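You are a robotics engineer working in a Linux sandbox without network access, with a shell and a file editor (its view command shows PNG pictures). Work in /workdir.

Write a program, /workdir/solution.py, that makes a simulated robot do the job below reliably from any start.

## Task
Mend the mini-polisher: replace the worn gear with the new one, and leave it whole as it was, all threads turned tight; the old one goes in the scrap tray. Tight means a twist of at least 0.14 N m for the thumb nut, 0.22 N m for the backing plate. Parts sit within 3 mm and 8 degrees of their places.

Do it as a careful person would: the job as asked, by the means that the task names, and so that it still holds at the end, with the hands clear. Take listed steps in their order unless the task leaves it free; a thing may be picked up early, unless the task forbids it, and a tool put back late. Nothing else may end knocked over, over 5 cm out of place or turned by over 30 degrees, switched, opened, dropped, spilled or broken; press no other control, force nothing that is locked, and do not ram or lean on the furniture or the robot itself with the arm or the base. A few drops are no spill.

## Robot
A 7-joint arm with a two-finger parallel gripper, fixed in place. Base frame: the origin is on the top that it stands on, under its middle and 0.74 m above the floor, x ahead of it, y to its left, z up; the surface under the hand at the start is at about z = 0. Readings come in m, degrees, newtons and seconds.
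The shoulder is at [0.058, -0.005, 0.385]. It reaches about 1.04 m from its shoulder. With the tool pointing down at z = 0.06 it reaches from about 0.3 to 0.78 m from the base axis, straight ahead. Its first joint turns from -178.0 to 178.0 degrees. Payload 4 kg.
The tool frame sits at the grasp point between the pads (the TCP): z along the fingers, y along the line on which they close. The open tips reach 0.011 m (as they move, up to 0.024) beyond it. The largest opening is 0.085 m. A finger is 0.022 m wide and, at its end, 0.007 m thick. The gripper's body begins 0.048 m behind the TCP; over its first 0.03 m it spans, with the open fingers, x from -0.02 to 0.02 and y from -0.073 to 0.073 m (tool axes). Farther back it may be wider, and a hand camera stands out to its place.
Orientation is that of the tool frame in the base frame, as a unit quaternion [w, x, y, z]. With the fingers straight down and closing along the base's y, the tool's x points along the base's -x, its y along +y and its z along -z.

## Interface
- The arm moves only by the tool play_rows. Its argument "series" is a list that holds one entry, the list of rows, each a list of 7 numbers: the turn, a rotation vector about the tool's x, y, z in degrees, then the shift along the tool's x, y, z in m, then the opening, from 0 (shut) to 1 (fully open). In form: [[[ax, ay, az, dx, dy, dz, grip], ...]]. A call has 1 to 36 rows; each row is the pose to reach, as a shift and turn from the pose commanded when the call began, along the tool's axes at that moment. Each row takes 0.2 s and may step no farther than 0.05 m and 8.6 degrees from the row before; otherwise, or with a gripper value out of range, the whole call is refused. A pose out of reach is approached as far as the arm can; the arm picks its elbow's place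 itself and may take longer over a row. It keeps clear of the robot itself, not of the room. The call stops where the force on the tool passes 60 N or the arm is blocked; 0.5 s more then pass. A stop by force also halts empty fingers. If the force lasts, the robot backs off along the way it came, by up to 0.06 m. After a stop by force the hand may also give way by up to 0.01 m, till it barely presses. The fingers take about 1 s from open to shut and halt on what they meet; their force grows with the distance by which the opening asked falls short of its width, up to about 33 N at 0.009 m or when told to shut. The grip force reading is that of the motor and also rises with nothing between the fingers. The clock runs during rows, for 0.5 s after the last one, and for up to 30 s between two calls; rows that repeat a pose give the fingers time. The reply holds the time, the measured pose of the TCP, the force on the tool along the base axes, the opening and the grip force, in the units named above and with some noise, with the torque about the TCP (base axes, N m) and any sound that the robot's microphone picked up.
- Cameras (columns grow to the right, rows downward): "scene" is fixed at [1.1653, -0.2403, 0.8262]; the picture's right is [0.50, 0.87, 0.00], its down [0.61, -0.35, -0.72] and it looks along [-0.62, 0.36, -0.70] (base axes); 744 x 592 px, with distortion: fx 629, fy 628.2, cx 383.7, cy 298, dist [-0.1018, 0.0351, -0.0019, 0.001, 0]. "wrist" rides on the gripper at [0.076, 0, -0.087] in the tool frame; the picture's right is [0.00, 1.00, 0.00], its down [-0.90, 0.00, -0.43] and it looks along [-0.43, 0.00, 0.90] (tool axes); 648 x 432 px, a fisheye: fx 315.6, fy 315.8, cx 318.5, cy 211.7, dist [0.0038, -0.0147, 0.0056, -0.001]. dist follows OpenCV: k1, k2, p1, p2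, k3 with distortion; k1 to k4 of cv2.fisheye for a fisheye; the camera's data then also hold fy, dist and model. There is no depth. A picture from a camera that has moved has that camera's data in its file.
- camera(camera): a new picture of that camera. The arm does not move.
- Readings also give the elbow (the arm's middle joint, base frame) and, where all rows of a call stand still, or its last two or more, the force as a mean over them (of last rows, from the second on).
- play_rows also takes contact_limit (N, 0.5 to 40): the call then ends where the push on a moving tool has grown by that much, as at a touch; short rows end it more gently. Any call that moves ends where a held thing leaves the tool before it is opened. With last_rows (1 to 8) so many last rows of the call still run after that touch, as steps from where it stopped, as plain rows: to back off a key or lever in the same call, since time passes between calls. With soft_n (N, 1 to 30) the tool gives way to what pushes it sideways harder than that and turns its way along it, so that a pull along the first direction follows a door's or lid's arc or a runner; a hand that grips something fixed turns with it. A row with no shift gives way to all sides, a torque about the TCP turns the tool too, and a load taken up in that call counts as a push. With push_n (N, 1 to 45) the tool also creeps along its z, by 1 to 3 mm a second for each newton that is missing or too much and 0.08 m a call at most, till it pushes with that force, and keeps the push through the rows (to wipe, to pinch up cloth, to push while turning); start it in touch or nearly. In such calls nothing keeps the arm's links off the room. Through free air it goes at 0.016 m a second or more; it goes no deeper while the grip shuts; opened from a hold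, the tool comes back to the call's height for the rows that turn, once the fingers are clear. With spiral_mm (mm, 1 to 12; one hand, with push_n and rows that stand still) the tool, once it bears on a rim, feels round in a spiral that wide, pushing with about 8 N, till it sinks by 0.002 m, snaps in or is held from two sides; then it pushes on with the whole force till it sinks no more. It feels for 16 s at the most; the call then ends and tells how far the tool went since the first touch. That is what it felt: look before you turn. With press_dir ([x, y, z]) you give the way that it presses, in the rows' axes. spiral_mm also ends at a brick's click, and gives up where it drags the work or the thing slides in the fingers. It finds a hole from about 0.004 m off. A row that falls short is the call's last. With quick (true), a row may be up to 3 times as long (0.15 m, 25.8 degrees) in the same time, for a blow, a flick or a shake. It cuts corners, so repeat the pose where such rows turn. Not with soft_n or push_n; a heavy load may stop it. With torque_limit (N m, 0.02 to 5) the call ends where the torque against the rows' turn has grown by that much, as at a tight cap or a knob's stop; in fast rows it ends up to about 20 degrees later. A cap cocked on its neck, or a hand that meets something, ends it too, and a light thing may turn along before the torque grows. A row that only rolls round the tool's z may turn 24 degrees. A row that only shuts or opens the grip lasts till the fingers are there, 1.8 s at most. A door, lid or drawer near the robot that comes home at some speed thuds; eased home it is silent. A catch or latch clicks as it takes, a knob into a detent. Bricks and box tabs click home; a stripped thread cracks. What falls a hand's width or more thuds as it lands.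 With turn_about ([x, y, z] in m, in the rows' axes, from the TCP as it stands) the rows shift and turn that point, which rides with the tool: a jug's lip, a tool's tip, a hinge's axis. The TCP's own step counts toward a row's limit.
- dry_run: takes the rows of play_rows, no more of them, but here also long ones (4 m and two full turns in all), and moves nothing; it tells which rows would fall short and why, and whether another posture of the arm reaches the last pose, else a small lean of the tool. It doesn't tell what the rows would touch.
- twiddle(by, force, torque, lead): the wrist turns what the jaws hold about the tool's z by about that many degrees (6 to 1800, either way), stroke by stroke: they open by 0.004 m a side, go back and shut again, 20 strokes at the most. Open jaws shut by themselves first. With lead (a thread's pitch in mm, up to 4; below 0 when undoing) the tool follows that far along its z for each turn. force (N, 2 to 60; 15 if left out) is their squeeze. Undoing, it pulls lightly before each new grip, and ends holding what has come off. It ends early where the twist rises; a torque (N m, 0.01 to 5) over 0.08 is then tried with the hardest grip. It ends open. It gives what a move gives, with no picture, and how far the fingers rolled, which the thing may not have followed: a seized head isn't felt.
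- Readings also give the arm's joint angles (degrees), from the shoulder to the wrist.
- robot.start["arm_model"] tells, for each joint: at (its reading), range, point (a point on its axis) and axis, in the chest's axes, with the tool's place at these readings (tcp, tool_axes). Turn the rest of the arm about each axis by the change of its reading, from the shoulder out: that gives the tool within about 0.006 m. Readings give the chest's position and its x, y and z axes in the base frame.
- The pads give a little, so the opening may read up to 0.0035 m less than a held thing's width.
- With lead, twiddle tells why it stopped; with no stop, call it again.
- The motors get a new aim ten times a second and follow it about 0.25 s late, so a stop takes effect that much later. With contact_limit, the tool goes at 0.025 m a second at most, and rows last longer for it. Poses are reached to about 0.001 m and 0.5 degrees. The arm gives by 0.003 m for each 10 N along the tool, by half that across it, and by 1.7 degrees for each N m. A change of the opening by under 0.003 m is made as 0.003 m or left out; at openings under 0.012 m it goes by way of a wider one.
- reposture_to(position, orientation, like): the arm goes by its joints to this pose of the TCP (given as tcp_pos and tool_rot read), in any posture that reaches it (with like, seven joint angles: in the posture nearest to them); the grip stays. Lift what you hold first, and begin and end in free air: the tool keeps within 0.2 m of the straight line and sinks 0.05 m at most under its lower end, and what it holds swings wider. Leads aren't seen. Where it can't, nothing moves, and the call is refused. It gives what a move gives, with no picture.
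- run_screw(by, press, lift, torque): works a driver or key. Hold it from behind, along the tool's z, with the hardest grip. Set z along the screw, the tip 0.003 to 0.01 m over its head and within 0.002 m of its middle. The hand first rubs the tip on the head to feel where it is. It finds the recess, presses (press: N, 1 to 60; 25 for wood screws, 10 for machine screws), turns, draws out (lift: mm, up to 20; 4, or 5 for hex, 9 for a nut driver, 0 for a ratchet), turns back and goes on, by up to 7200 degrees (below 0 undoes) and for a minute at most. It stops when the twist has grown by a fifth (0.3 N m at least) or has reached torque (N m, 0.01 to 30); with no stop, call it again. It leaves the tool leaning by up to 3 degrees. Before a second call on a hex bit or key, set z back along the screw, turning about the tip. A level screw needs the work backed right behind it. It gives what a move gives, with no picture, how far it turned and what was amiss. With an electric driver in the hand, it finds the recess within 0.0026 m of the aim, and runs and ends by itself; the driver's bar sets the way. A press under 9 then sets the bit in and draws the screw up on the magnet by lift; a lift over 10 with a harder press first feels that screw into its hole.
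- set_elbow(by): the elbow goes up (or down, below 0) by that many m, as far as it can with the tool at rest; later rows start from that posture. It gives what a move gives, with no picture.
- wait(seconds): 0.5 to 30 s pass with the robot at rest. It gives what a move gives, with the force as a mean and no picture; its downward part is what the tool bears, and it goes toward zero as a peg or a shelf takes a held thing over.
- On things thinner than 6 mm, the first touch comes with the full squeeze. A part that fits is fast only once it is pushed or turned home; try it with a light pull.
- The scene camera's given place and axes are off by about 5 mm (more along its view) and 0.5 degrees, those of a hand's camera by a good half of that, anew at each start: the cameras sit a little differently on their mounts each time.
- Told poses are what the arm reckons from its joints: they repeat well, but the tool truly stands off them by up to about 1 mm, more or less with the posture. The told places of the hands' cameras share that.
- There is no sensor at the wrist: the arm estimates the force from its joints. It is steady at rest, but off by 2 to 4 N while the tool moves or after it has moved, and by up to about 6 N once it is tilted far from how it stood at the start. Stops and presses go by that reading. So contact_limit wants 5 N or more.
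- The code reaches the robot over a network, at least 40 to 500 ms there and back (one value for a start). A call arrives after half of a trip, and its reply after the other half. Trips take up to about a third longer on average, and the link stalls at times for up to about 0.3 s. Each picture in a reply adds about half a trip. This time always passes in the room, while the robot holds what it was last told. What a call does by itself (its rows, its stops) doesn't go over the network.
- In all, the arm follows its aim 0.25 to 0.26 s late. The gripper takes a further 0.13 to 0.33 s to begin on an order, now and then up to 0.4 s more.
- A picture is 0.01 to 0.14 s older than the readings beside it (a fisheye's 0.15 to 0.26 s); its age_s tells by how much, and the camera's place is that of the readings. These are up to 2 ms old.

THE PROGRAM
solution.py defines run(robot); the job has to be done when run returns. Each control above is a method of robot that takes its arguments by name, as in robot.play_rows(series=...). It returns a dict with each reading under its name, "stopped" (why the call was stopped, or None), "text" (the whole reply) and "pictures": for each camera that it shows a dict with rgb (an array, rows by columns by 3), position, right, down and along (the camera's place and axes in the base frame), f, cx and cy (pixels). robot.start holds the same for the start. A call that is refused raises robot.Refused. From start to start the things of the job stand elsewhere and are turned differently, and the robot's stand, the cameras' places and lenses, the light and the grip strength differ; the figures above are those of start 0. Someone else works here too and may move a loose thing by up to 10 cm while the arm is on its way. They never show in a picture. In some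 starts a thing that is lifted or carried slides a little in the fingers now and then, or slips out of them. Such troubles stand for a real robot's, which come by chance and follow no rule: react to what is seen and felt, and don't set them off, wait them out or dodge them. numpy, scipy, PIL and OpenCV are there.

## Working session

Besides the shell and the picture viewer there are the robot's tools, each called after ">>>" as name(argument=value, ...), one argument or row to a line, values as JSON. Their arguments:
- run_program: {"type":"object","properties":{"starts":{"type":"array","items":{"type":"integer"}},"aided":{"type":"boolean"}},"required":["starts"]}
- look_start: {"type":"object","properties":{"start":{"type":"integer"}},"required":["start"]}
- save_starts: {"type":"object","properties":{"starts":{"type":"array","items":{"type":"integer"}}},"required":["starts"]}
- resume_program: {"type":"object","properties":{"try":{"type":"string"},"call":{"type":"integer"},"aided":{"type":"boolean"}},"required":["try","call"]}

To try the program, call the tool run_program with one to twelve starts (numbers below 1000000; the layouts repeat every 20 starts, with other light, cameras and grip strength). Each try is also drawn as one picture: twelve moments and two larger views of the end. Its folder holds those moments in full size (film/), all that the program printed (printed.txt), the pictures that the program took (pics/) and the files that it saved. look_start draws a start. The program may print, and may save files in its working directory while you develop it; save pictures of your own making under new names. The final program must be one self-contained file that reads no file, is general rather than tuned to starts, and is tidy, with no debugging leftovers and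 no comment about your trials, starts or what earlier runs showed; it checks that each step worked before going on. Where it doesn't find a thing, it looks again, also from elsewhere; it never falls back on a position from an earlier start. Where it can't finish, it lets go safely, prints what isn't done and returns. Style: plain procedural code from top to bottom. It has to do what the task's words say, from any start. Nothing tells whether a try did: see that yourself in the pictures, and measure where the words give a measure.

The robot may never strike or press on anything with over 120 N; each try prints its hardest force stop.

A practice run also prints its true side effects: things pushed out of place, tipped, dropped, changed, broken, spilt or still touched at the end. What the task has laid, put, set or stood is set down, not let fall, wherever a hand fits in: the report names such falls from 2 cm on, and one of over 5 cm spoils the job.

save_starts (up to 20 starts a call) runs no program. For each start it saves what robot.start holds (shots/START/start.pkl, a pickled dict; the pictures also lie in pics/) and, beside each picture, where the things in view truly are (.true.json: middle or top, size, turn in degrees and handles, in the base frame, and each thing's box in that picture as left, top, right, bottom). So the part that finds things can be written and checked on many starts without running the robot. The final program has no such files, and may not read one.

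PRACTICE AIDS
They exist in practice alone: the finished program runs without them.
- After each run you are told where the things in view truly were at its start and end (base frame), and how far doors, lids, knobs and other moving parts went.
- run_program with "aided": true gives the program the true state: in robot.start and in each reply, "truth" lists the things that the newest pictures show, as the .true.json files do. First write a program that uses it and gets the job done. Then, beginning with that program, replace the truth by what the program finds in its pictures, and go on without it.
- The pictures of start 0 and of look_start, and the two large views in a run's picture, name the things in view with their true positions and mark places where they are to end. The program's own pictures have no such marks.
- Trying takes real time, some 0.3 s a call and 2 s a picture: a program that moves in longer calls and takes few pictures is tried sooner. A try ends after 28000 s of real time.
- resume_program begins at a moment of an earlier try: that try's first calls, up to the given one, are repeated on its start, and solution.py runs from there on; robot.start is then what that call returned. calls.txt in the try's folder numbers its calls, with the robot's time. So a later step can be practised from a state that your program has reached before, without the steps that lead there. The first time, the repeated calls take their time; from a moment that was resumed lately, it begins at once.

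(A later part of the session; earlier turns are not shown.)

```bash
cd /workdir && sed -n 420,1000p solution.py
```

```text
def match_pose(part, turn, lift, views):
    """Where the part, turned like that and raised off the bench by `lift`, fits the maps best, and how well.
    It may be hidden in one map out of four."""
    height, scores = lift - surface_points(part, turn)[:, 2].min(), []
    face_tints = [None] + [one.tint for one in part.layers for _ in range(2)]
    palette = np.array([[tint == face for tint in tints_of(part)] for face in face_tints], np.float32)
    unlike_bench = [tint in ('brass', 'green', 'brown') for tint in tints_of(part)]
    for seen in views:
        faces = draw_part(part, turn, np.array([*seen.near, height]), seen)
        outline = cv2.morphologyEx(faces, cv2.MORPH_GRADIENT, np.ones((3, 3))) > 0
        around = (cv2.dilate(faces, np.ones((13, 13))) > 0) & (cv2.dilate(faces, np.ones((5, 5))) == 0)
        grain = edge_grain(FALSE_COLOURS[faces]) * outline
        grain -= grain[outline].mean() * outline  # so that one straight edge cannot pass for a long shape
        grain /= np.sum(np.abs(grain) ** 2)
        tints = palette[faces] / palette[faces].sum() - np.multiply.outer(around / around.sum(), unlike_bench)
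        edge_fit = cv2.matchTemplate(seen.edges, np.dstack([grain.real, grain.imag]).astype(np.float32), cv2.TM_CCORR)
        tint_fit = cv2.matchTemplate(seen.tints, tints.astype(np.float32), cv2.TM_CCORR)
        scores.append(edge_fit * np.maximum(tint_fit, 0))
    score = np.sort(scores, 0)[len(views) // 4:].mean(0)
    best = np.unravel_index(np.argmax(score), score.shape)
    return SimpleNamespace(turn=turn, lift=lift, middle=np.array([*views[0].places[best], height]),
                           score=float(score[best]))


def score_of(pose):
    return pose.score


def spot_fallen(picture, part, near, within):
    """The likeliest poses of the part within some distance of `near`, whichever way up it lies."""
    tile, turns, found = 0.04, resting_turns(part), []
    steps = np.arange(-round(within / tile / 2), round(within / tile / 2) + 1) * 2 * tile
    for middle in (near + [x, y] for x in steps for y in steps if math.hypot(x, y) < within + tile / 2):
        seen = evidence(part, picture, middle, tile + 2 * MM)
        if seen.tints.sum() * FINE_CELL ** 2 > part.waist[0] * part.height / 3:
            found.append(max((match_pose(part, turn, 0.0, [seen]) for turn in turns), key=score_of))
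    return sorted(found, key=score_of, reverse=True)


def fit_pose(pictures, part, near):
    """The pose of the part at about that place that agrees best with pictures from several sides."""
    views = [evidence(part, picture, near, 0.014) for picture in pictures]
    rough = [match_pose(part, turn, lift, views) for turn in resting_turns(part) for lift in (0.0, 0.008)]
    fitted = []
    for pose in sorted(rough, key=score_of)[-4:]:
        views = [evidence(part, picture, pose.middle[:2], 0.006) for picture in pictures]
        pose = match_pose(part, pose.turn, pose.lift, views)
        for angle in (12, 12, 8, 8, 4, 4, 2):
            swings = Rotation.from_rotvec(angle * np.vstack([np.eye(3), -np.eye(3)]), degrees=True).as_matrix()
            tries = [(pose.turn @ swing, pose.lift) for swing in swings]
            tries += [(pose.turn, max(0.0, pose.lift + sense * angle * MM / 4)) for sense in (-1, 1)]
            pose = max([pose] + [match_pose(part, turn, lift, views) for turn, lift in tries], key=score_of)
        fitted.append(pose)
    pose = max(fitted, key=score_of)
    axis = pose.turn[:, 2]
    if length(axis[:2]) < 0.13:  # nearly level means lying flat
        pose.turn = Rotation.from_rotvec(np.cross(axis, [0, 0, np.sign(axis[2])])).as_matrix() @ pose.turn
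    return pose


def spot_raised(pictures, part, near):
    """The likeliest pose of the part lying on something about as high as the polisher's head, and that level."""
    found = []
    for level in np.arange(0.06, 0.125, 0.008):
        lowered = [{**picture, 'position': picture['position'] - np.array([0, 0, level])} for picture in pictures]
        views = [evidence(part, picture, near, 0.055) for picture in lowered]
        found += [(match_pose(part, turn, 0.0, views), level, lowered) for turn in resting_turns(part)]
    pose, level, lowered = max(found, key=lambda entry: entry[0].score)
    return fit_pose(lowered, part, pose.middle[:2]), level


# ---------------------------------------------------------------- arm

def axes_of(quaternion):
    return Rotation.from_quat(np.roll(quaternion, -1)).as_matrix()


def tool_axes(heading, lean=0.0):
    """Fingers down with the camera's side toward the heading; a lean swings the fingertips toward that side."""
    return Rotation.from_euler('ZY', [heading, -lean], degrees=True).as_matrix() @ np.diag([1.0, -1.0, -1.0])


def tip_reach(width):
    """How far the fingertips reach beyond the TCP at that opening."""
    link = 0.05715
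    sine = 0.6428 - (FULL_OPENING - width) / 2 / link
    return 0.011 + link * (math.sqrt(1 - sine * sine) - 0.766)


def outward(place):
    """The heading that points away from the robot at that place; the wrist is in mid-range there."""
    return bearing_of(np.asarray(place)[:2] - BASE_AXIS)


def tcp():
    return np.array(arm.reply['tcp_pos'])


def lift_force():
    return arm.reply.get('mean force', arm.reply['force'])[2]


def resync():
    """Take the measured pose as the commanded one."""
    arm.place, arm.axes, arm.samples = tcp(), axes_of(arm.reply['tool_rot']), 1
    arm.heading += wrap(bearing_of([-arm.axes[1, 1], arm.axes[0, 1]]) - arm.heading)
    arm.lean = bearing_of([-arm.axes[2, 2], arm.axes[2, 0]])


def between_fingers(part, width=None):
    """Tells whether the fingers, closed on the part, have it; where a width is given, whether they have it there."""
    if part.squeeze:
        return arm.reply['grip_force'] > 0.6
    if width is None:
        return arm.reply['grip_width'] > 4 * MM
    return width - 4 * MM < arm.reply['grip_width'] < width + 3 * MM


def grip(part, width=None):
    """Close the fingers on a part; tells whether they have it. Foam of unknown width is squeezed bit by bit."""
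    for _ in range(2 if part.squeeze else 1):  # foam needs a moment to settle
        jaws(part.squeeze)
    while width is None and arm.opening > 0.014 and arm.reply['grip_force'] < 2.5:
        jaws(arm.opening - 7 * MM)
    return between_fingers(part, width)


def row_to(pose):
    """The turn and shift that lead from the commanded pose to another: x, y, z, heading and lean."""
    return [*Rotation.from_matrix(arm.axes.T @ tool_axes(*pose[3:])).as_rotvec(degrees=True),
            *(pose[:3] - arm.place) @ arm.axes]


def series_of(rows):
    return [[[*map(float, row), min(1.0, arm.opening / FULL_OPENING)] for row in rows]]


def can_follow(route):
    """Tells whether the arm could go through these poses from where it is."""
    route = np.vstack([[*arm.place, arm.heading, arm.lean], route])
    poses = [start + (end - start) * share for start, end in zip(route, route[1:]) for share in (0.25, 0.5, 0.75, 1)]
    text = arm.robot.dry_run(series=series_of(map(row_to, poses)))['text']
    return 'every row is in reach' in text


def play(rows, **options):
    """Play rows at the present opening; tells whether they ran to their end."""
    arm.reply = arm.robot.play_rows(series=series_of(rows), **options)
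    if job.hold and ('left the tool' in (arm.reply['stopped'] or '') or not between_fingers(job.hold.part)):
        resync()
        end_hold()
        raise Slipped
    return not arm.reply['stopped'] and 'out of reach' not in arm.reply['text']


def move(place=None, heading=None, lean=None, opening=None, step=0.04, hold=0, free=True, **options):
    """Go straight to a pose; tells whether it was reached. In free air the readings trim the commanded pose."""
    start = np.array([*arm.place, arm.heading, arm.lean])
    goal = np.array([*(arm.place if place is None else place), arm.heading if heading is None else heading,
                     arm.lean if lean is None else lean])
    if opening is not None:
        arm.opening = opening
    way = goal - start
    count = max(1, math.ceil(length(way[:3]) / step), math.ceil(np.abs(way[3:]).sum() / 7.5))
    for first in range(0, count, 22):
        poses = [start + way * (i + 1) / count for i in range(first, min(count, first + 22))]
        rows = [row_to(pose) for pose in poses]
        if not play(rows + rows[-1:] * hold, **options):
            if arm.reply['stopped'] and length(way[3:]) < 1 < length(way[:3]) / MM:
                along = way[:3] / length(way[:3])
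                arm.place = arm.place + along * ((tcp() - arm.place) @ along)
            else:
                resync()
            return False
        arm.place, arm.heading, arm.lean = poses[-1][:3], poses[-1][3], poses[-1][4]
        arm.axes = tool_axes(arm.heading, arm.lean)
        if free and length(way[:3]) > 5 * MM:
            arm.samples += 1
            gain = max(1 / arm.samples, 0.1)
            turn = Rotation.from_matrix(arm.axes.T @ axes_of(arm.reply['tool_rot'])).as_rotvec()
            arm.place = arm.place + gain * (tcp() - arm.place)
            arm.axes = arm.axes @ Rotation.from_rotvec(gain * turn).as_matrix()
    return True


def jaws(opening):
    arm.opening = opening
    if not play([[0] * 6]):
        resync()


def roll(degrees, sink=0.0, **options):
    """Turn about the upright tool, clockwise seen from above, and sink meanwhile; tells whether it got there."""
    count = max(1, math.ceil(abs(degrees) / 22))
    done = play([[0, 0, degrees * i / count, 0, 0, sink * i / count] for i in range(1, count + 1)], **options)
    share = 1.0
    if not done:
        middle = arm.heading - degrees / 2
        now = axes_of(arm.reply['tool_rot'])
        share = 0.5 - wrap(bearing_of(now[:, 0]) - middle) / degrees
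    arm.place = arm.place - [0, 0, sink * share]
    arm.heading -= degrees * share
    arm.axes = arm.axes @ Rotation.from_euler('z', degrees * share, degrees=True).as_matrix()
    return done


def descend(height, beyond=5 * MM, step=2 * MM):
    """Go down gently to meet something with the TCP at about that height; gives how far above it the hand stands."""
    for _ in range(6):
        if move([*arm.place[:2], height - beyond], step=step, free=False, contact_limit=6):
            break
        stopped_at = tcp()[2]
        if stopped_at < height + 1.5 * MM:
            break
        move(arm.place - [0, 0, 2.5 * MM], hold=2, free=False)
        if stopped_at - tcp()[2] < 1.2 * MM:
            move([*arm.place[:2], tcp()[2]], free=False)
            break
    return tcp()[2] - height


def shove(axis, rise):
    """Push or pull one step along an upright axis, allowing for the way the loaded arm bends outward."""
    load = tcp()[2] - arm.place[2] - rise / 2
    return move([*(axis - 0.42 * load * unit(outward(axis))), arm.place[2] + rise], hold=2, free=False)


def look(camera='wrist'):
    """A picture, taken once the arm has come to rest."""
    arm.reply = arm.robot.wait(seconds=0.5)
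    reply = arm.robot.camera(camera=camera)
    return reply['pictures'][camera]


def unwind():
    """Raise the hand and bring the arm into the posture from which the wrist can roll far both ways."""
    direction = outward(arm.place)
    place = [*map(float, BASE_AXIS + 0.42 * unit(direction)), 0.45]
    move([*arm.place[:2], max(arm.place[2], SWING_HEIGHT)])
    move(place, lean=0)
    for turn in (0, 90, -90):
        orientation = np.roll(Rotation.from_matrix(tool_axes(direction + turn)).as_quat(), 1)
        try:
            arm.reply = arm.robot.reposture_to(position=place, orientation=orientation.tolist(),
                                               like=[direction, 20, 0, 85, 0, 80, turn])
        except arm.robot.Refused:
            continue
        arm.heading = direction + turn
        resync()
        return


def wake(robot):
    """Take over the arm as it stands."""
    arm.robot, arm.reply, arm.opening = robot, robot.start, FULL_OPENING
    joints = robot.start['joint angles']
    arm.heading = outward(tcp()) + joints[6]
    resync()
    if min(joints[1], joints[3], joints[5]) < 0 or max(abs(joints[2]), abs(joints[4])) > 90:
        unwind()


# ---------------------------------------------------------------- room for the hand

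def on_polisher(along, across):
    return job.spindle + along * unit(job.heading) + across * unit(job.heading + 90)


def post_of(part):
    """Where the spindle or stud of a part stands, and the height of its top."""
    if part.stud:
        return on_polisher(0, part.stud * STUD_OFFSET), STUD_TOP
    return job.spindle, max(SPINDLE_TOP, part.seat)


def polisher_gap(points, headroom=0.01):
    """The level distance from each point to those bits of the polisher that reach up to it, or nearly."""
    points = np.asarray(points)
    along, across = ((points[..., :2] - job.spindle) @ unit(job.heading + turn) for turn in (0, 90))
    gap = np.ones(along.shape)
    for start, end, half_width, top in POLISHER_BLOCKS:
        distance = np.hypot(along - np.clip(along, start, end), across - np.clip(across, -half_width, half_width))
        gap = np.where(points[..., 2] < top + headroom, np.minimum(gap, distance), gap)
    return gap


def hand_points(place, axes, opening):
    """Points on the outside of the fingers, and of the rest of the hand with its camera, in the base frame."""
    fingers = [[x, side * (opening / 2 + y), tip_reach(opening) - z]
               for x in (-0.011, 0, 0.011) for side in (-1, 1) for y, z in ((0.002, 0), (0.008, 0), (0.014, 0.025))]
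    knuckles = [[x, side * (0.045 + opening / 3), -0.045] for x in (-0.02, 0.02) for side in (-1, 1)]
    palm = [[*(0.053 * unit(angle)), z] for angle in range(0, 360, 45) for z in (-0.082, -0.14)]
    camera = [[x, y, z] for x, z in ((0.06, -0.07), (0.087, -0.085), (0.1, -0.125)) for y in (-0.025, 0.025)]
    return place + np.array(fingers) @ axes.T, place + np.array(knuckles + palm + camera) @ axes.T


def in_reach(place, axes):
    return 0.255 < length(place - WRIST_TO_TCP * axes[:, 2] - SHOULDER) < 0.715


def reachable_heading(heading, place):
    """The same heading, counted so that the wrist has it within its range at that place."""
    return outward(place) + wrap(heading - outward(place))


def gaps_at(room, points):
    """What a map of the room on the bench holds at a two-dimensional array of points."""
    gaps, places = room
    return sample(gaps.astype(np.float32), (points[..., :2] - places[0, 0]) / (places[0, 1, 0] - places[0, 0, 0]))


def pose_cost(place, heading, lean, opening, room=None):
    """How unfit a low pose of the hand is: out of reach, near the polisher or over things on the bench."""
    axes = tool_axes(heading, lean)
    fingers, body = hand_points(place, axes, opening)
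    finger_gap, body_gap = polisher_gap(fingers, 0.0).min(), polisher_gap(body).min()
    if (not in_reach(place, axes) or not in_reach(place + [0, 0, 0.05], axes) or min(finger_gap, body_gap) <= 0
            or abs(wrap(heading - outward(place))) > 160 or body[:, 2].min() < 0.007):
        return UNFIT
    cost = 15 * ramp(finger_gap, 0.006, 0) + 25 * ramp(body_gap, 0.02, 0)
    if room is not None:
        under_fingers, under_body = (gaps_at(room, points[None])[0] for points in (fingers, body))
        cost += 3 * np.mean(under_fingers < 0.004) + 3 * np.mean(under_body < 0.004)
        cost += 15 * np.any((under_body < 0.015) & (body[:, 2] < 0.035))
    return cost


def lean_cost(place, heading, lean):
    """How unfit a leaning pose is for the wrist: near the polisher, on the cluttered side or in line with the arm."""
    fingerward = tool_axes(heading, lean)[:, 2]
    wrist = place - np.outer([0.18, 0.25, WRIST_TO_TCP], fingerward) - [0, 0, 0.06]
    cluttered = ramp(-job.side * (wrist[-1, :2] - job.spindle) @ unit(job.heading + 90), -0.05, 0.1)
    in_line = ramp(abs(wrap(bearing_of(fingerward) - outward(place))), 60, 35)
    return (UNFIT * ramp(polisher_gap(wrist).min(), 0.07, 0.045) + abs(lean) / 30
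            + ramp(abs(lean), 15, 45) * (15 * cluttered + 8 * in_line))


def travel(place, heading, lean=0.0, opening=None, height=0.0):
    """Go to above a place, high enough for the hand and what it holds to pass over the polisher."""
    below_tcp = length(job.hold.foot) + job.hold.doubt if job.hold else tip_reach(0)
    height = max(height, job.stack_top + 0.014 + below_tcp)
    heading = reachable_heading(heading, place)
    if arm.place[2] < height - 0.004:
        move([*arm.place[:2], height])
    start, swing = outward(arm.place), outward(place) - outward(arm.place)
    for share in (1 / 3, 2 / 3) if abs(swing) > 70 else ():  # a straight line would come too near the robot's base
        move([*(BASE_AXIS + 0.42 * unit(start + share * swing)), arm.place[2]], arm.heading + swing / 3)
    if abs(arm.lean) < 0.5 and abs(heading - arm.heading) > 60:
        on_the_way = outward(arm.place) + np.clip(heading - outward(arm.place), -STROKE / 2, STROKE / 2)
        roll(arm.heading - on_the_way)
    if not move([*place[:2], height], heading, lean, opening):
        unwind()
        move([*place[:2], height], heading, lean)


def look_at(place, heading=None, height=0.25):
    """A picture of the bench around a place, from as near above it as the arm can come."""
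    heading = job.heading if heading is None else heading
    stand = place - 0.03 * unit(heading) - BASE_AXIS
    travel(BASE_AXIS + stand / length(stand) * np.clip(length(stand), 0.3, 0.66), heading, height=height)
    return look()


def room_for(part, wanted):
    """The nearest spot on the bench that has the wanted room to spare around a part, or else the roomiest:
    how much it has, its place, and the direction for the cover's ears."""
    gaps, places = job.room
    gaps = np.minimum(gaps, polisher_gap(np.dstack([places, np.zeros(gaps.shape)])) - 0.05)
    for other in ALL_PARTS:
        if other is not part and other.name in job.places:
            gaps = np.minimum(gaps, np.linalg.norm(places - job.places[other.name], axis=2) - other.span / 2)
    radius = np.linalg.norm(places - BASE_AXIS, axis=2)
    spare = [np.where((radius > 0.33) & (radius < 0.67), gaps - part.waist[0] / 2, -1.0)]
    directions = range(0, 180, 15)
    if part is COVER:
        at_ears = [[gaps_at((gaps, places), places + side * STUD_OFFSET * unit(direction)) for side in (-1, 1)]
                   for direction in directions]
        spare = np.minimum(spare, np.min(at_ears, 1) - 0.012)
    merit = 20 * np.minimum(spare, wanted) - np.linalg.norm(places - job.spindle, axis=2)
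    index, row, column = np.unravel_index(np.argmax(merit), merit.shape)
    return float(spare[index][row, column]), places[row, column], directions[index]


# ---------------------------------------------------------------- holding, picking up and setting down

def take_hold(part, foot, upright_lean=0.0, doubt=0.0):
    """Note how the part sits in the hand: where its foot is, the lean of the tool at which it stands upright, and
    how much lower it may hang if it was gripped askew."""
    job.hold = SimpleNamespace(part=part, foot=(foot - tcp()) @ arm.axes * [1, 0, 1], doubt=doubt, lean=upright_lean,
                               ears=job.ears - arm.heading)


def end_hold():
    """Note that the part is no longer carried; the cover's ears go on pointing as they last did in the hand."""
    if job.hold.part is COVER:
        job.ears = arm.heading + job.hold.ears
    job.hold = None


def let_go():
    opening = max(job.hold.part.width, arm.reply['grip_width']) + (20 if job.hold.doubt else 10) * MM
    end_hold()
    jaws(opening)


def tcp_for(foot, heading):
    """Where the TCP must be for the held part to stand upright with its foot there."""
    return np.asarray(foot) - tool_axes(heading, job.hold.lean) @ job.hold.foot


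def see_in_hand():
    """How the held part seems to sit: its shift in the tool's x and y, and that of the cover's ear; None if unseen."""
    picture, part = look(), job.hold.part
    axes = axes_of(arm.reply['tool_rot'])
    foot = tcp() + axes @ job.hold.foot
    found = find_upright(picture, part, foot[:2], 0.006, foot[2], by_colour=False)
    if not found:
        return None
    ear = 0.0
    if part is COVER:
        ears = find_ears(picture, found[0].place, foot[2], arm.heading)
        if ears is None:
            return None
        ear = math.radians(wrap(ears - bearing_of(axes[:, 0]))) * STUD_OFFSET
    return np.array([*(found[0].place - foot[:2]) @ axes[:2, :2], ear])


def is_ruled_out(place, part):
    """Tells whether the polisher or another part is at that place, or this one has twice been missed there."""
    return (polisher_gap([*place, 0.03]) == 0 or sum(length(place - miss) < 0.01 for miss in job.misses) > 1
            or any(length(place - other) < 0.016 for name, other in job.places.items() if name != part.name))


def spot_part(picture, part, near, within):
    """Where a picture shows the part upright on the bench, and not another one or a look-alike; None if it does not."""
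    look_alikes = [other for other in ALL_PARTS if other.face != part.face and 2 * other.span > part.span]
    enough = 0.9 if part in (WORN_GEAR, NEW_GEAR) else 1.15  # a gear's hub hardly shows against its wheel
    found = find_upright(picture, part, near, within)
    for seen in found:
        if seen.score < 0.45 or is_ruled_out(seen.place, part):
            continue
        rivals = [rival.score + rival.agreed
                  for other in look_alikes for rival in find_upright(picture, other, seen.place, 0.01)]
        seen.ears = find_ears(picture, seen.place, 0.0, job.ears) if part is COVER else 0.0
        if seen.score + seen.agreed > max([enough] + rivals) and seen.ears is not None:
            return seen
    return None


def fallen_places(picture, part, near, tried):
    """Places in a picture where the part may be lying, other than those already tried or ruled out."""
    places = []
    for pose in spot_fallen(picture, part, near, 0.2):
        place = pose.middle[:2]
        if (pose.score > 0.28 and not is_ruled_out(place, part)
                and all(length(place - other) > 0.018 for other in tried + places)):
            places.append(place)
    return places[:3]


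def shows_again(part, place, picture):
    """Tells whether the part shows at that place from another side too; what is not down on the bench does not."""
    stands = [place + 0.09 * unit(job.heading + turn * job.side) for turn in (0, 90, 180)]
    for stand in sorted(stands, key=lambda stand: -length(stand - picture['position'][:2]))[:2]:
        again = look_at(stand, height=0.3)
        places = [seen.place for seen in find_upright(again, part, place, 0.01) if seen.score > 0.45]
        places += [pose.middle[:2] for pose in spot_fallen(again, part, place, 0.0) if pose.score > 0.25]
        if any(length(other - place) < 0.01 for other in places):
            return True
    return False


def search(part):
    """Look for a part where it was last seen and then all around the polisher. Gives the sighting and its picture,
    or nothing if the part had fallen and has been moved, so that it must be looked for anew."""
    around = [on_polisher(along, across * job.side) for along, across in
              ((0, 0.2), (-0.15, 0), (0, -0.15), (0.2, 0.2), (-0.2, 0.2), (0.25, -0.1), (-0.2, -0.15), (0.35, 0.1))]
    last = job.places.get(part.name, job.spindle)
    around.sort(key=lambda place: length(place - last))
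    tried = []
    for index, place in enumerate([last, last] + around):
        picture = wide = look_at(place, job.heading + 90 * job.side * (index == 1), 0.3 if index else 0.2)
        seen = spot_part(wide, part, place, 0.22 if index else 0.13)
        if seen and length(seen.place - last) > 0.01 and not shows_again(part, seen.place, wide):
            seen = None
        for lying in fallen_places(wide, part, place, tried) if index and not seen else []:
            if shows_again(part, lying, wide):
                picture = look_at(lying, height=0.2)
                seen = spot_part(picture, part, lying, 0.03)
                if seen:
                    break
                if stand_up(part, lying):
                    return None
                tried.append(lying)
        if seen:
            job.places[part.name] = seen.place
            return seen, picture
    if not dislodge(part):
        raise Trouble(f'the {part.name} is nowhere to be seen')
    return None


def grasp_place(part, place, heading, lean):
    tips = np.array([*place, part.grasp + 0.011 * abs(math.sin(math.radians(lean)))])
    return tips - tip_reach(part.squeeze or part.width) * tool_axes(heading, lean)[:, 2]


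def plan_grasp(part, seen, picture):
    """The heading and lean at which the hand best gets at a part on the bench, or None if it cannot."""
    room = bench_room(picture, seen.place, 0.15)
    wish = seen.ears if part is COVER else outward(seen.place) + 120 if part.pitch else job.heading
    headings = [reachable_heading(wish + turn, seen.place) for turn in range(0, 360, 180 if part is COVER else 15)]

    def cost(pose):
        heading, lean = pose
        return (pose_cost(grasp_place(part, seen.place, heading, lean), heading, lean, part.width + 14 * MM, room)
                + 4 * (lean != 0) + abs(lean) / 10 + abs(wrap(heading - wish)) / 200)

    for heading, lean in sorted(((h, lean) for h in headings for lean in (0, 8, -8, 16, -16, 24, 32)), key=cost)[:30]:
        place = grasp_place(part, seen.place, heading, lean)
        route = [[*place[:2], 0.18, heading, lean], [*place, heading, lean]]
        if cost((heading, lean)) < UNFIT / 2 and can_follow(route):
            return heading, lean
    return None


def grip_upright(part, seen, picture):
    """Look again from close by at a part that stands on the bench, and grip it; tells whether it is in the hand."""
    plan = plan_grasp(part, seen, picture)
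    if not plan:
        return False
    heading, lean = plan
    hover = grasp_place(part, seen.place, heading, lean) + [0, 0, 0.04]
    travel(hover, heading, lean, part.width + 14 * MM)
    move(hover)
    close = spot_part(look(), part, seen.place, 0.012)
    if not close:
        return False
    job.places[part.name] = close.place
    if part is COVER:
        job.ears = close.ears
        heading += (close.ears - heading + 90) % 180 - 90
    place = grasp_place(part, close.place, heading, lean)
    move(place + [0, 0, part.height - part.grasp + 6 * MM], heading)
    if descend(place[2], beyond=0, step=4 * MM) > 4.5 * MM:
        return False
    if not grip(part, part.width):
        jaws(part.width + 14 * MM)
        return False
    take_hold(part, np.array([*close.place, 0.0]), lean)
    return True


def pick_up(part):
    """Find a part on the bench and grip it upright; where that fails, stand it on a free spot first."""
    job.misses = []
    for attempt in range(12):
        found = search(part)
        if found and grip_upright(part, *found):
            return
        if found and attempt:
            stand_up(part, job.places[part.name])
    raise Trouble(f'the {part.name} cannot be picked up')


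def set_down(spot, ears):
    """Stand the held part on the bench; it stays in the hand if the bench is not felt where it should be."""
    part, lean, doubt = job.hold.part, job.hold.lean, job.hold.doubt
    headings = ears - job.hold.ears + np.array([0, 180]) if part is COVER else arm.heading + np.arange(0, 360, 15)
    heading = min(reachable_heading(headings, spot), key=lambda h: abs(h - arm.heading) / 200
                  + UNFIT * (abs(h - outward(spot)) > STROKE / 2)
                  + pose_cost(tcp_for([*spot, 0], h), h, lean, part.width + 10 * MM))
    place = tcp_for([*spot, 0], heading)
    travel(place, heading, lean)
    move(place + [0, 0, 0.03 + doubt])
    if not -0.011 < descend(place[2], beyond=0.012, step=3 * MM) < 0.018 + doubt:
        return False
    let_go()
    job.places[part.name] = spot
    move(arm.place + [0, 0, 0.04])
    return True
```

View /workdir/runs/060_start509/film.png

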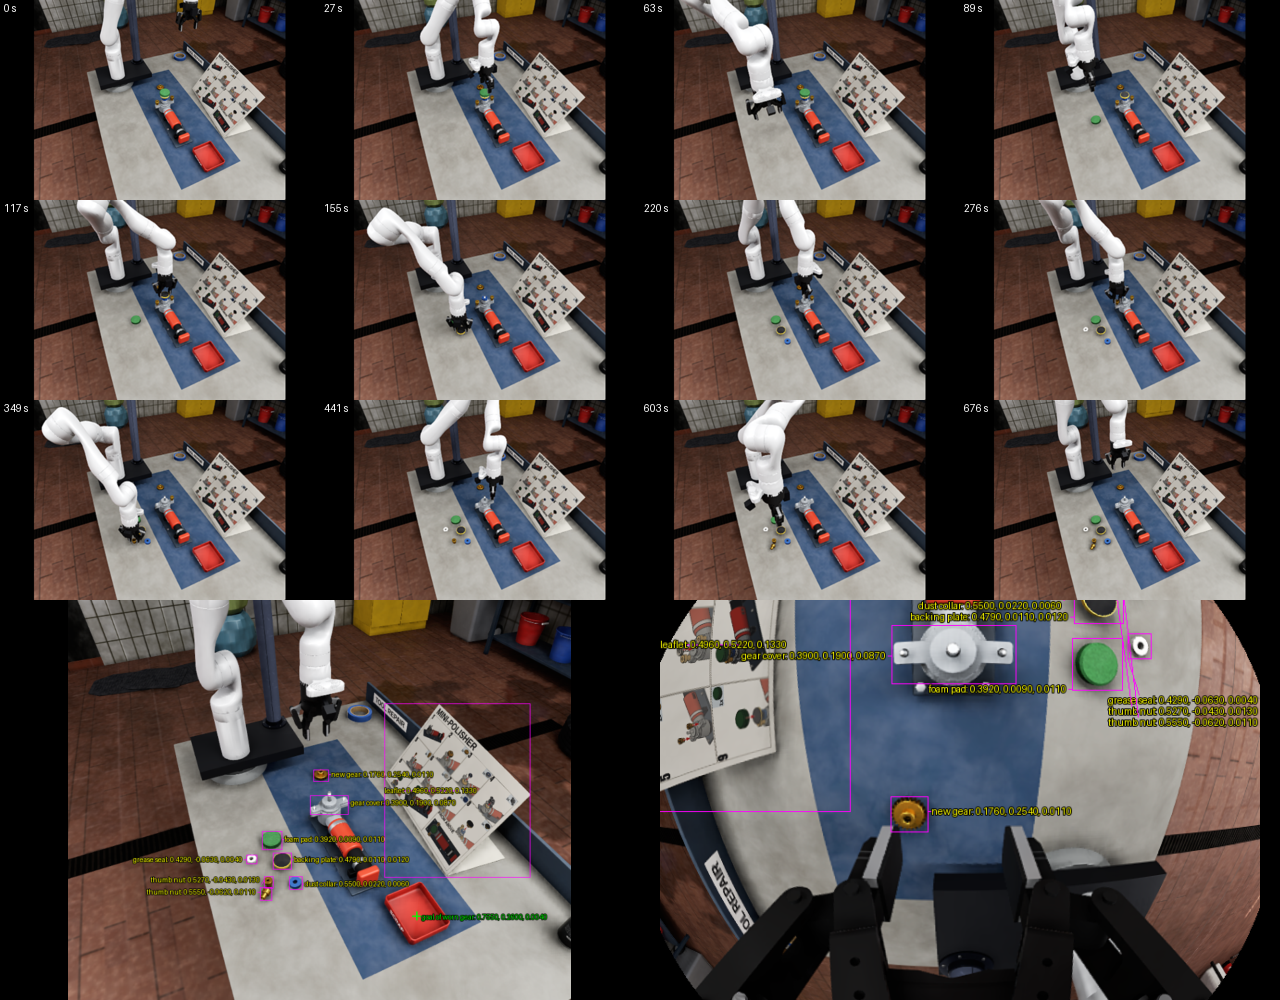

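```bash
cd /workdir && sed -n 1000,1300p solution.py
```

```text
    return True


def survey_parking(asides=(0.0,)):
    """Map the free room beside the polisher, where the arm reaches well; looks from aside see past a held part."""
    middle = min((on_polisher(along, 0.27 * job.side) for along in np.arange(-0.1, 0.35, 0.01)),
                 key=lambda place: abs(length(place - BASE_AXIS) - 0.52))
    pictures = [look_at(middle + aside * unit(job.heading), job.heading + 90 * job.side, 0.28) for aside in asides]
    maps = [bench_room(picture, middle, 0.3) for picture in pictures]
    job.room = np.max([gaps for gaps, _ in maps], 0), maps[0][1]


def park():
    """Stand the held part on a free spot beside the polisher."""
    part = job.hold.part
    for attempt in range(4):
        spare, spot, ears = room_for(part, 0.03)
        if (spare > 0.018 or attempt and spare > 0.008) and set_down(spot, ears):
            survey_parking()
            return
        survey_parking((-0.15, 0.0, 0.15))
    raise Trouble(f'there is no room to set down the {part.name}')


def lies_in_tray(part):
    picture = look()
    upright = find_upright(picture, part, job.tray, 0.045, TRAY_FLOOR)
    return (any(seen.score > 0.45 for seen in upright)
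            or any(pose.score > 0.28 for pose in spot_fallen(picture, part, job.tray, 0.0)))


def scrap():
    """Lay the held part in the scrap tray, leaning the hand as far as it takes to reach there."""
    part, doubt = job.hold.part, job.hold.doubt
    for attempt in range(6):
        heading = outward(job.tray)
        spot = job.tray - 0.008 * unit(heading)

        def pose(lean):
            dip = part.span / 2 * abs(math.sin(math.radians(lean - job.hold.lean)))
            return np.array([*spot, TRAY_FLOOR + dip]) - tool_axes(heading, lean) @ job.hold.foot

        lean = next((lean for lean in range(0, 45, 2) if in_reach(pose(lean), tool_axes(heading, lean))), 45)
        travel(pose(lean)[:2] - 0.03 * unit(heading), heading, max(lean, 15))
        seen = find_tray(look())
        if seen is None:
            seen = find_tray(look('scene'))
        if seen is None or length(seen - job.tray) > 0.01:
            job.tray = job.tray if seen is None else seen
            if seen is not None or attempt < 2:
                continue
        spot = (job.tray if seen is None else seen) - 0.008 * unit(heading)
        move(pose(lean) + [0, 0, 0.09], lean=lean)
        move(pose(lean) + [0, 0, TRAY_RIM + 0.008 + doubt])
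        if -0.011 < descend(pose(lean)[2], beyond=0.012, step=3 * MM) < 0.015 + doubt:
            let_go()
            job.places[part.name] = spot
            move(arm.place + [0, 0, 0.09])
            if not lies_in_tray(part):
                raise Slipped
            return
    raise Trouble(f'the {part.name} cannot be laid in the scrap tray')


# ---------------------------------------------------------------- standing up a part that has fallen over

def inspect(part, near):
    """The pose of the part at about that place, from pictures from four sides, and a map of the room around it."""
    along, across = ((near - job.spindle) @ unit(job.heading + turn) for turn in (0, 90 * job.side))
    stands = [on_polisher(along + ahead, job.side * max(across + aside, min(across, -0.06)))
              for ahead, aside in ((0.03, 0.11), (0.08, 0), (0.03, -0.11), (-0.04, 0))]
    pictures = [look_at(stand, height=0.19) for stand in stands]
    pose = fit_pose(pictures, part, near)
    return pose, bench_room(look_at(pose.middle[:2] - 0.03 * unit(job.heading), height=0.3), pose.middle[:2], 0.2)


def tilt_left(part, axis, lean):
    """How far off upright the part is with the hand at that lean, given its axis in the tool's frame."""
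    upward = (tool_axes(0, lean) @ axis)[2]
    return math.degrees(math.acos(np.clip(upward if 180 in part.rests else abs(upward), -1, 1)))


def tilt_cost(part, tilt):
    """A part let go at more than about 72 degrees is apt to fall back. It may be laid down and gripped anew instead,
    which gains little if it can only lie upside down."""
    lying = part.rests[1]
    return min(tilt / 4 + 15 * ramp(tilt, 70, 77), (40 if lying == 180 else 26) + abs(tilt - lying))


def turns_with_lean(axis):
    """Tells whether a part with this axis in the tool's frame lies squarely across the line on which the jaws close."""
    return abs(axis[1]) < 0.2


def wide_opening(part):
    return math.hypot(part.waist[0], part.height) + 12 * MM


def waist_of(part, pose):
    return pose.middle + pose.turn[:, 2] * (part.waist[1] - part.height / 2)


def waist_grasps(part, pose, room):
    """Poses of the hand that grip a lying part, each with its cost. Cheap are those from which leaning the hand turns
    the part upright; the others serve to get it out of a tight corner."""
    waist = waist_of(part, pose)
    lengthwise = bearing_of(pose.turn[:, 1 if part is COVER else 2])
    grasps = []
    for turn, lean in itertools.product(range(0, 360, 15), (-50, -42, -30, -15, 0, 15, 30, 45, 55, 62)):
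        heading = reachable_heading(lengthwise + turn, waist)
        axes = tool_axes(heading, lean)
        axis = pose.turn[:, 2] @ axes
        righting = min(tilt_cost(part, tilt_left(part, axis, later)) for later in range(-48, 61, 4))
        off_ears = abs(wrap(2 * turn)) / 2 if part is COVER else 0
        lowest = pose.lift + 2 * MM - 0.008 * axes[2, 2] + 0.011 * abs(axes[2, 0])
        for higher in (0, 4) if off_ears <= 45 else ():
            place = ([*waist[:2], max(waist[2], lowest + higher * MM)]
                     - (tip_reach(part.squeeze or part.waist[0]) - 0.008) * axes[:, 2])
            cost = lean_cost(place, heading, lean) + pose_cost(place, heading, lean, wide_opening(part), room)
            cost += (righting if turns_with_lean(axis) else 42) + off_ears / 10 + higher
            grasps.append((cost, np.array([*place, heading, lean])))
    return grasps


def righting_poses(part, turn, spot, headings, room):
    """Poses of the hand that rest the held part on that spot, with their costs; `turn` is its turn in the hand."""
    width = arm.reply['grip_width']
    points = job.hold.foot + surface_points(part, turn)
    squarely = turns_with_lean(turn[:, 2]) and between_fingers(part, part.waist[0])
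    poses = []
    for heading, lean in itertools.product(headings, [job.hold.lean, *(range(-60, 64, 4) if squarely else ())]):
        axes = tool_axes(heading, lean)
        lowest = min((points @ axes[2]).min(), hand_points(0, axes, width)[0][:, 2].min() - 1 * MM)
        place = np.array([*(spot - (axes @ job.hold.foot)[:2]), -lowest])
        in_line = abs(unit(heading) @ unit(outward(spot)))
        poses.append((tilt_cost(part, tilt_left(part, turn[:, 2], lean)) + in_line + lean_cost(place, heading, lean)
                      + pose_cost(place, heading, lean, width, room), np.array([*place, heading, lean])))
    return poses


def route_to(pose):
    """The way to a low pose: a short lift if the hand is there already, else high up and leaning only at the end."""
    if length(pose[:3] - arm.place) < 0.045 and abs(pose[3] - arm.heading) < 1:
        return [[*arm.place + [0, 0, 0.04], arm.heading, arm.lean], pose + [0, 0, 0.04, 0, 0]]
    here, there = [*arm.place[:2], SWING_HEIGHT, arm.heading], [*pose[:2], SWING_HEIGHT, pose[3]]
    return [[*here, arm.lean], [*here, np.clip(arm.lean, -25, 25)], [*there, np.clip(pose[4], -25, 25)],
            [*there, pose[4]], pose + [0, 0, 0.07, 0, 0]]


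def swing_down(choices, slack):
    """Bring the hand down to the cheapest pose that it can reach; tells whether it came within `slack` of one."""
    poses = [pose for cost, pose in sorted(choices, key=lambda choice: choice[0]) if cost < 0.85 * UNFIT]
    for attempt in range(3 if poses else 0):
        if attempt:
            unwind()
        pose = next((pose for pose in poses[:30 + 60 * attempt] if can_follow(route_to(pose) + [pose])), None)
        if pose is None:
            continue
        if all(move(stop[:3], *stop[3:]) for stop in route_to(pose)) and descend(pose[2], 0, 4 * MM) < slack:
            return True
        poses = [other for other in poses if abs(other[3] - pose[3]) > 20 or abs(other[4] - pose[4]) > 12]
    return False


def set_upright(part, pose, room):
    """Rest the part just gripped as upright as the wrist allows: where it lay if there is room, else on a free spot."""
    if part is COVER:
        job.ears += wrap(2 * (bearing_of(pose.turn[:, 1]) - job.ears)) / 2
    take_hold(part, pose.middle, arm.lean)
    turn, spot = arm.axes.T @ pose.turn, room_for(part, 0.07)[1]
    choices = righting_poses(part, turn, spot, outward(spot) + np.arange(-150, 151, 15), job.room)
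    if pose.lift < 2 * MM and pose.turn[2, 2] < 0.9:
        right_here = righting_poses(part, turn, pose.middle[:2], [arm.heading], room)
        choices += [(cost - 3, other) for cost, other in right_here if cost < 22]
    if not swing_down(choices, 12 * MM):
        raise Trouble(f'the {part.name} cannot be stood up')
    job.places[part.name] = (tcp() + arm.axes @ job.hold.foot)[:2]
    if pose.turn[2, 2] < 0 < (arm.axes @ turn)[2, 2]:  # turned over end for end
        job.hold.ears = 180 - job.hold.ears
    end_hold()


def stand_up(part, near):
    """If the part lies at that place, stand it up; tells whether it was seen there. It may take more than one go."""
    pose, room = inspect(part, near)
    if pose.score < (0.45 if part is SEAL else 0.32):  # any white edge looks a little like the seal
        job.misses.append(near)
        return False
    job.places[part.name] = pose.middle[:2]
    survey_parking()
    jaws(wide_opening(part))
    try:
        if swing_down(waist_grasps(part, pose, room), 5 * MM):
            if grip(part):
                set_upright(part, pose, room)
            else:
                job.misses.append(near)
    except Slipped:
        job.places[part.name] = tcp()[:2]
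    jaws(wide_opening(part))
    unwind()
    return True


# ---------------------------------------------------------------- work on the polisher

def working_heading(part, post, undoing):
    if part.pitch:
        return outward(post) + (-STROKE if undoing else STROKE) / 2
    return job.heading + 90 * job.side if part is COVER else job.heading


def feel_on_post(part):
    """Touch the part from above with a fingertip either side of its post; gives the height of its foot, or None."""
    post, post_top = post_of(part)
    opening = 14 * MM
    seated = part.seat + part.height + tip_reach(opening)
    above = seated + post_top - part.seat + 5 * MM
    travel(post, arm.heading if part.pitch else job.heading, opening=opening, height=above)
    move([*post, above], hold=2)
    excess = descend(seated, beyond=5 * MM, step=4 * MM)
    return part.seat + excess if excess > -3.5 * MM else None


def holds_on_thread(post):
    """Pull lightly on the gripped part; tells whether its thread holds it, and if so slackens the pull again."""
    start, commanded = tcp()[2], arm.place.copy()
    shove(post, 6 * MM)
    if tcp()[2] - start > 4.3 * MM:
        return False
    move(commanded, free=False)
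    return True


def unscrew(part, foot):
    """Undo the gripped part stroke by stroke until it comes away in the hand."""
    post, _ = post_of(part)
    for _ in range(18):
        rise = np.clip(part.seat + part.thread + 0.5 * MM - foot, 0, part.pitch * STROKE / 360)
        roll(-STROKE, -rise)
        foot += rise
        if foot > part.seat + part.thread - 0.3 * MM and not holds_on_thread(post):
            return
        jaws(part.width + 8 * MM)
        roll(arm.heading - outward(post) + STROKE / 2)
        if not grip(part, part.width):
            raise Slipped
    raise Trouble(f'the {part.name} does not come off its thread')


def wring(post, height):
    """Work a gripped push-fit part along the spindle, twisting it to and fro, until the TCP is at that height."""
    sense, idle = np.sign(height - tcp()[2]), 0
    shove(post, sense * 5 * MM)
    while sense * (height - tcp()[2]) > 0.8 * MM and idle < 3:
        before, lag = tcp()[2], abs(arm.place[2] - tcp()[2])
        roll(90 if arm.heading > outward(post) else -90, -sense * np.clip(11 * MM - lag, 0, 5 * MM))
        idle = idle + 1 if sense * (tcp()[2] - before) < 0.4 * MM else 0
    move([*post, tcp()[2]], free=False)
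    return idle < 3


def grip_on_post(part, foot):
    """Grip a part that sits squarely on its post with its foot at that height; tells whether it does."""
    post, post_top = post_of(part)
    if foot > (post_top - 0.5 * MM if part.push_fit else part.seat + part.thread + 2.5 * MM):
        return False
    reach = tip_reach(part.squeeze or part.width)
    travel(post, working_heading(part, post, True), opening=part.width + (14 if part.squeeze else 10) * MM)
    move([*post, foot + part.height + reach + 6 * MM])
    return descend(foot + part.grasp + reach, beyond=0, step=4 * MM) < 3 * MM and grip(part, part.width)


def pluck(part, place, foot, tips):
    """Lift a part that lies askew on the polisher, with the fingers brought down wide open to the height `tips`."""
    jaws(max(part.width, arm.reply['grip_width']) + 10 * MM)
    travel(place, job.heading + 90 * job.side, opening=FULL_OPENING, height=foot + part.height + 0.04)
    if descend(tips + tip_reach(part.width), beyond=0, step=4 * MM) > 3 * MM:
        move(arm.place + [0, 0, tip_reach(0) - tip_reach(FULL_OPENING)], free=False)
    if not grip(part) or arm.reply['grip_width'] < 12 * MM:
        raise Slipped
    take_hold(part, np.array([*place, foot]), doubt=part.span / 3)
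    if not move(arm.place + [0, 0, 0.06], step=0.01, contact_limit=35):
        let_go()
        raise Slipped


def dislodge(part):
    """If the part has come to lie on top of the polisher's head, move it to the bench; tells whether it was there."""
    pictures = [look_at(on_polisher(along, across * job.side), height=0.22)
                for along, across in ((0, 0), (0.07, 0), (0, 0.09), (-0.06, 0))]
    pose, level = spot_raised(pictures, part, job.spindle)
    waist = waist_of(part, pose) + [0, 0, level]
    on_stud = any(length(waist[:2] - stud) < 0.008 for stud in stud_places(job.spindle, job.heading))
    if pose.score < 0.25 or part is not PAD and (pose.score < 0.45 or on_stud):  # only the pad has no look-alike
        return False
    survey_parking()
    with suppress(Slipped):
        pluck(part, waist[:2], level + pose.lift, waist[2] - 5 * MM)
        park()
    return True
```

```bash
cd /workdir && sed -n 1300,1580p solution.py
```

```text
    return True


def take_off(part, foot):
    """Lift the part whose foot is at that height off its spindle or stud."""
    post, post_top = post_of(part)
    if not grip_on_post(part, foot):
        pluck(part, post, foot, max(foot - 4 * MM, part.seat + part.grasp))
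        return
    grasp = part.grasp + tip_reach(part.squeeze or part.width)
    if part.pitch:
        unscrew(part, foot)
        foot = tcp()[2] - grasp
    take_hold(part, np.array([*post, foot]))
    if part.push_fit and not wring(post, post_top + grasp + 2 * MM):
        let_go()
        raise Slipped
    move([*post, max(post_top + grasp + 0.014, arm.place[2])], step=0.01)


def remove(part):
    """Take a part off the polisher and put it by; if it gets away, find it and take it again."""
    job.places[part.name] = post_of(part)[0]
    for attempt in range(8):
        try:
            foot = feel_on_post(part) if attempt else part.seat
            if foot is None:
                pick_up(part)
            else:
                take_off(part, foot)
            job.stack_top = max(SPINDLE_TOP, part.seat)
            if part is WORN_GEAR:
                scrap()
            elif foot is None and not job.hold.lean and length(tcp()[:2] - job.tray) > 0.15:
                let_go()  # it stands where the hand gets at it
            else:
                park()
            return
        except Slipped:
            job.places[part.name] = tcp()[:2]
            jaws(part.width + 10 * MM)
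    raise Trouble(f'the {part.name} keeps slipping from the fingers')


def bring_over(part):
    """Carry the part just picked up to above its post; tells whether it still sits in the hand as it was gripped."""
    post, post_top = post_of(part)
    if job.hold.lean and part.pitch:
        return False
    gripped = None if part.squeeze else see_in_hand()
    heading = working_heading(part, post, False)
    if part is COVER:
        heading -= job.hold.ears
    travel(tcp_for([*post, 0], heading), heading, job.hold.lean)
    move(tcp_for([*post, post_top + 6 * MM], arm.heading))
    if part.squeeze:
        return True
    now = see_in_hand()
    return gripped is not None and now is not None and length(now - gripped) < 1.6 * MM


def lower_onto_post(part):
    """Lower the held part over its post, feeling around for it if need be; tells whether it went on."""
    post, post_top = post_of(part)
    rest = post_top - 1.7 * MM if part.push_fit else part.seat + part.thread
    heading, start = arm.heading, post_top + 3 * MM
    nudges = [np.zeros(2)] + [size * unit(angle) for size, count in ((1.1 * MM, 6), (2.2 * MM, 8))
                              for angle in heading + np.arange(count) * 360 / count]
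    for index, nudge in enumerate(nudges):
        turn = (0, 1.5, -1.5)[index % 3] if part is COVER else 0
        move(tcp_for([*(post + nudge), start], heading + turn), heading + turn, free=False)
        excess = descend(tcp_for([*post, rest], heading)[2], step=(2 if rest > post_top - 0.015 else 3) * MM)
        if excess < (1.4 if part.push_fit else 2.5) * MM or part.squeeze:
            return True
        start = rest + excess + 2.5 * MM
        move(arm.place + [0, 0, 2.5 * MM], free=False)
    return False


def start_thread(part):
    """Turn the held part on its post under light pressure until the thread has it."""
    post, _ = post_of(part)
    move(arm.place - [0, 0, 1 * MM], free=False)
    for stroke in range(3):
        if stroke:
            move([*arm.place[:2], tcp()[2] + 1.5 * MM], free=False)
            roll(-STROKE)
            move(arm.place - [0, 0, 3.5 * MM], free=False)
        roll(STROKE, part.pitch * STROKE / 360)
        move([*arm.place[:2], tcp()[2]], free=False)
        if holds_on_thread(post):
            return True
        descend(arm.place[2] - 6 * MM)
    return False


def twisted_tight(part):
    """Let the wrist try the twist that the part is to have; tells whether the part stood up to it."""
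    arm.reply = arm.robot.twiddle(by=60, force=30, torque=part.twist, lead=part.pitch / MM)
    arm.opening = arm.reply['grip_width']
    arm.heading = outward(arm.place) + arm.reply['joint angles'][6]
    resync()
    return 'rose' in (arm.reply['stopped'] or '')


def screw_home(part):
    """Run a started part down its thread and tighten it."""
    post, _ = post_of(part)
    lowest = part.seat + part.grasp + tip_reach(part.width)
    turned = STROKE
    for _ in range(16):
        move([*post, arm.place[2]], opening=part.width + 8 * MM, hold=3, free=False)
        roll(arm.heading - outward(post) - STROKE / 2)
        jaws(0)
        start = arm.heading
        sink = np.clip(arm.place[2] - lowest, 0, part.pitch * STROKE / 360)
        free_run = roll(STROKE, sink, torque_limit=part.twist * (0.9 if part.stud else 0.7))
        turned += start - arm.heading
        if not free_run or turned > 360 * part.thread / part.pitch + STROKE:
            jaws(part.width + 8 * MM)
            if twisted_tight(part):
                return True
    return False


def press_home(part):
    """With the fingertips resting on a push-fit part, press it down until it is seated."""
    post, _ = post_of(part)
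    seated = part.seat + part.height + tip_reach(arm.opening)
    for _ in range(24):
        shove(post, -5 * MM)
        if lift_force() > (25 if tcp()[2] < seated + 1.2 * MM else 48):
            break
    move([*post, tcp()[2]], free=False)
    return part.seat + tcp()[2] - seated


def put_on(part):
    """Get the held part onto its post and let go of it there; tells whether that worked."""
    if not (bring_over(part) and lower_onto_post(part)):
        return False
    if part.pitch and not start_thread(part):
        return False
    if part.push_fit:
        wring(tcp()[:2], tcp_for([*job.spindle, part.seat + 1 * MM], arm.heading)[2])
    job.places.pop(part.name)
    end_hold()
    if part.pitch and not screw_home(part):
        raise Trouble(f'the {part.name} does not come tight')
    jaws(part.width + (14 if part.squeeze else 10) * MM)
    return True


def sits_centred(part):
    """Tells whether a picture from straight above shows the part on the spindle's axis."""
    travel(job.spindle - 0.076 * unit(job.heading), job.heading, height=0.22)
    found = find_upright(look(), part, job.spindle, 0.02, part.seat)
    return bool(found) and length(found[0].place - job.spindle) < 2.3 * MM


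def install(part):
    """Fetch a part, fit it and check that it is home; if it is not, take it off and start over."""
    on_post = False
    for _ in range(10):
        try:
            fitted = False
            if not on_post:
                pick_up(part)
                fitted = put_on(part)
                if not fitted:
                    park()
                    continue
            job.stack_top = max(SPINDLE_TOP, part.seat + part.height)
            foot, on_post = feel_on_post(part), False
            if foot is None:
                continue
            if part.push_fit:
                foot = press_home(part)
            in_order = fitted or not (part.pitch or part is COVER)
            if foot < part.seat + 2 * MM and in_order and (part is not PAD or sits_centred(part)):
                job.places.pop(part.name, None)
                return
            take_off(part, foot)
            park()
        except Slipped:
            job.places[part.name] = tcp()[:2]
            on_post = length(tcp()[:2] - post_of(part)[0]) < 0.04
            jaws(part.width + 10 * MM)
    raise Trouble(f'the {part.name} cannot be fitted')


# ---------------------------------------------------------------- the job

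def locate_polisher():
    """Find the polisher roughly, looking from other places too if need be."""
    pictures = list(arm.robot.start['pictures'].values())
    for direction in (0, 50, -50, 100, -100, None):
        for picture in pictures:
            rough = spot_polisher(picture)
            if rough:
                travel(rough[0], rough[1], height=0.33)
                close = spot_polisher(look())
                if close:
                    return close
        if direction is not None:
            for step in np.linspace(outward(arm.place), direction, 4)[1:]:
                move([*(BASE_AXIS + 0.45 * unit(step)), 0.42], step)
            pictures = [look(), look('scene')]
    raise Trouble('the polisher is nowhere to be seen')


def locate_tray():
    """Find the scrap tray; the arm, which may hide it from the scene camera, moves about and looks for it too."""
    for along, across in ((0.35, 0), (0.2, 0.2), (-0.15, 0.1), (0.2, -0.1), (-0.15, -0.1)):
        tray = find_tray(look('scene'))
        if tray is None:
            tray = find_tray(look_at(on_polisher(along, across * job.side), job.heading + 90 * job.side, 0.35))
        if tray is not None:
            return tray
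    raise Trouble('the scrap tray is nowhere to be seen')


def survey():
    """Measure the polisher and the camera's mount, and find the free side of the bench, the new gear and the tray."""
    for attempt in range(3):
        job.spindle, job.heading = locate_polisher()
        pictures = []
        for turn in (0, 90, 180, -90):
            heading = outward(job.spindle) + np.clip(wrap(job.heading + turn - outward(job.spindle)), -155, 155)
            travel(job.spindle, heading, height=0.205 + 0.02 * attempt)
            pictures.append(look())
        wide = [look_at(on_polisher(0.05, 0.17 * side), height=0.31) for side in (1, -1)]
        fitted = fit_polisher(pictures + wide, job.spindle, job.heading)
        if fitted:
            break
    else:
        raise Trouble('the thumb nuts cannot be made out')
    job.spindle, job.heading = fitted
    room = {side: np.sum(bench_room(picture, on_polisher(0.03, 0.22 * side), 0.2)[0] > 0.04)
            for side, picture in zip((1, -1), wide)}
    job.side = max(room, key=room.get)
    job.ears = job.heading + 90 * job.side
    gears = [seen for picture in wide + pictures for seen in [spot_part(picture, NEW_GEAR, job.spindle, 0.36)] if seen]
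    if gears:
        job.places[NEW_GEAR.name] = max(gears, key=lambda seen: seen.score).place
    search(NEW_GEAR)
    job.tray = locate_tray()
    survey_parking()


def withdraw():
    """Set down whatever is still in the hand, and raise the open hand clear."""
    if job.hold:
        with suppress(Trouble, Slipped, arm.robot.Refused):
            park()
    if job.hold:
        with suppress(Slipped):
            descend(0.02, step=4 * MM)
            let_go()
    if arm.opening < 0.01:
        jaws(arm.reply['grip_width'] + 10 * MM)
    move([*arm.place[:2], max(arm.place[2], 0.28)])


def run(robot):
    job.mount, job.hold, job.stack_top = np.zeros(6), None, PAD.seat + PAD.height
    job.places, job.misses = {}, []
    steps = [('find the polisher, the new gear and the scrap tray', survey, ())]
    steps += [(f'take off the {part.name}', remove, (part,)) for part in TAKING_APART]
    steps += [(f'fit the {part.name}', install, (part,)) for part in PUTTING_TOGETHER]
    wake(robot)
    for index, (_, step, arguments) in enumerate(steps):
        try:
            step(*arguments)
        except (Trouble, robot.Refused) as trouble:
            print(f'Stopped: {trouble}. Not done:', '; '.join(words for words, _, _ in steps[index:]))
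            break
    else:
        print('The new gear is in, the polisher is whole and tight, and the worn gear is in the scrap tray.')
    withdraw()
```

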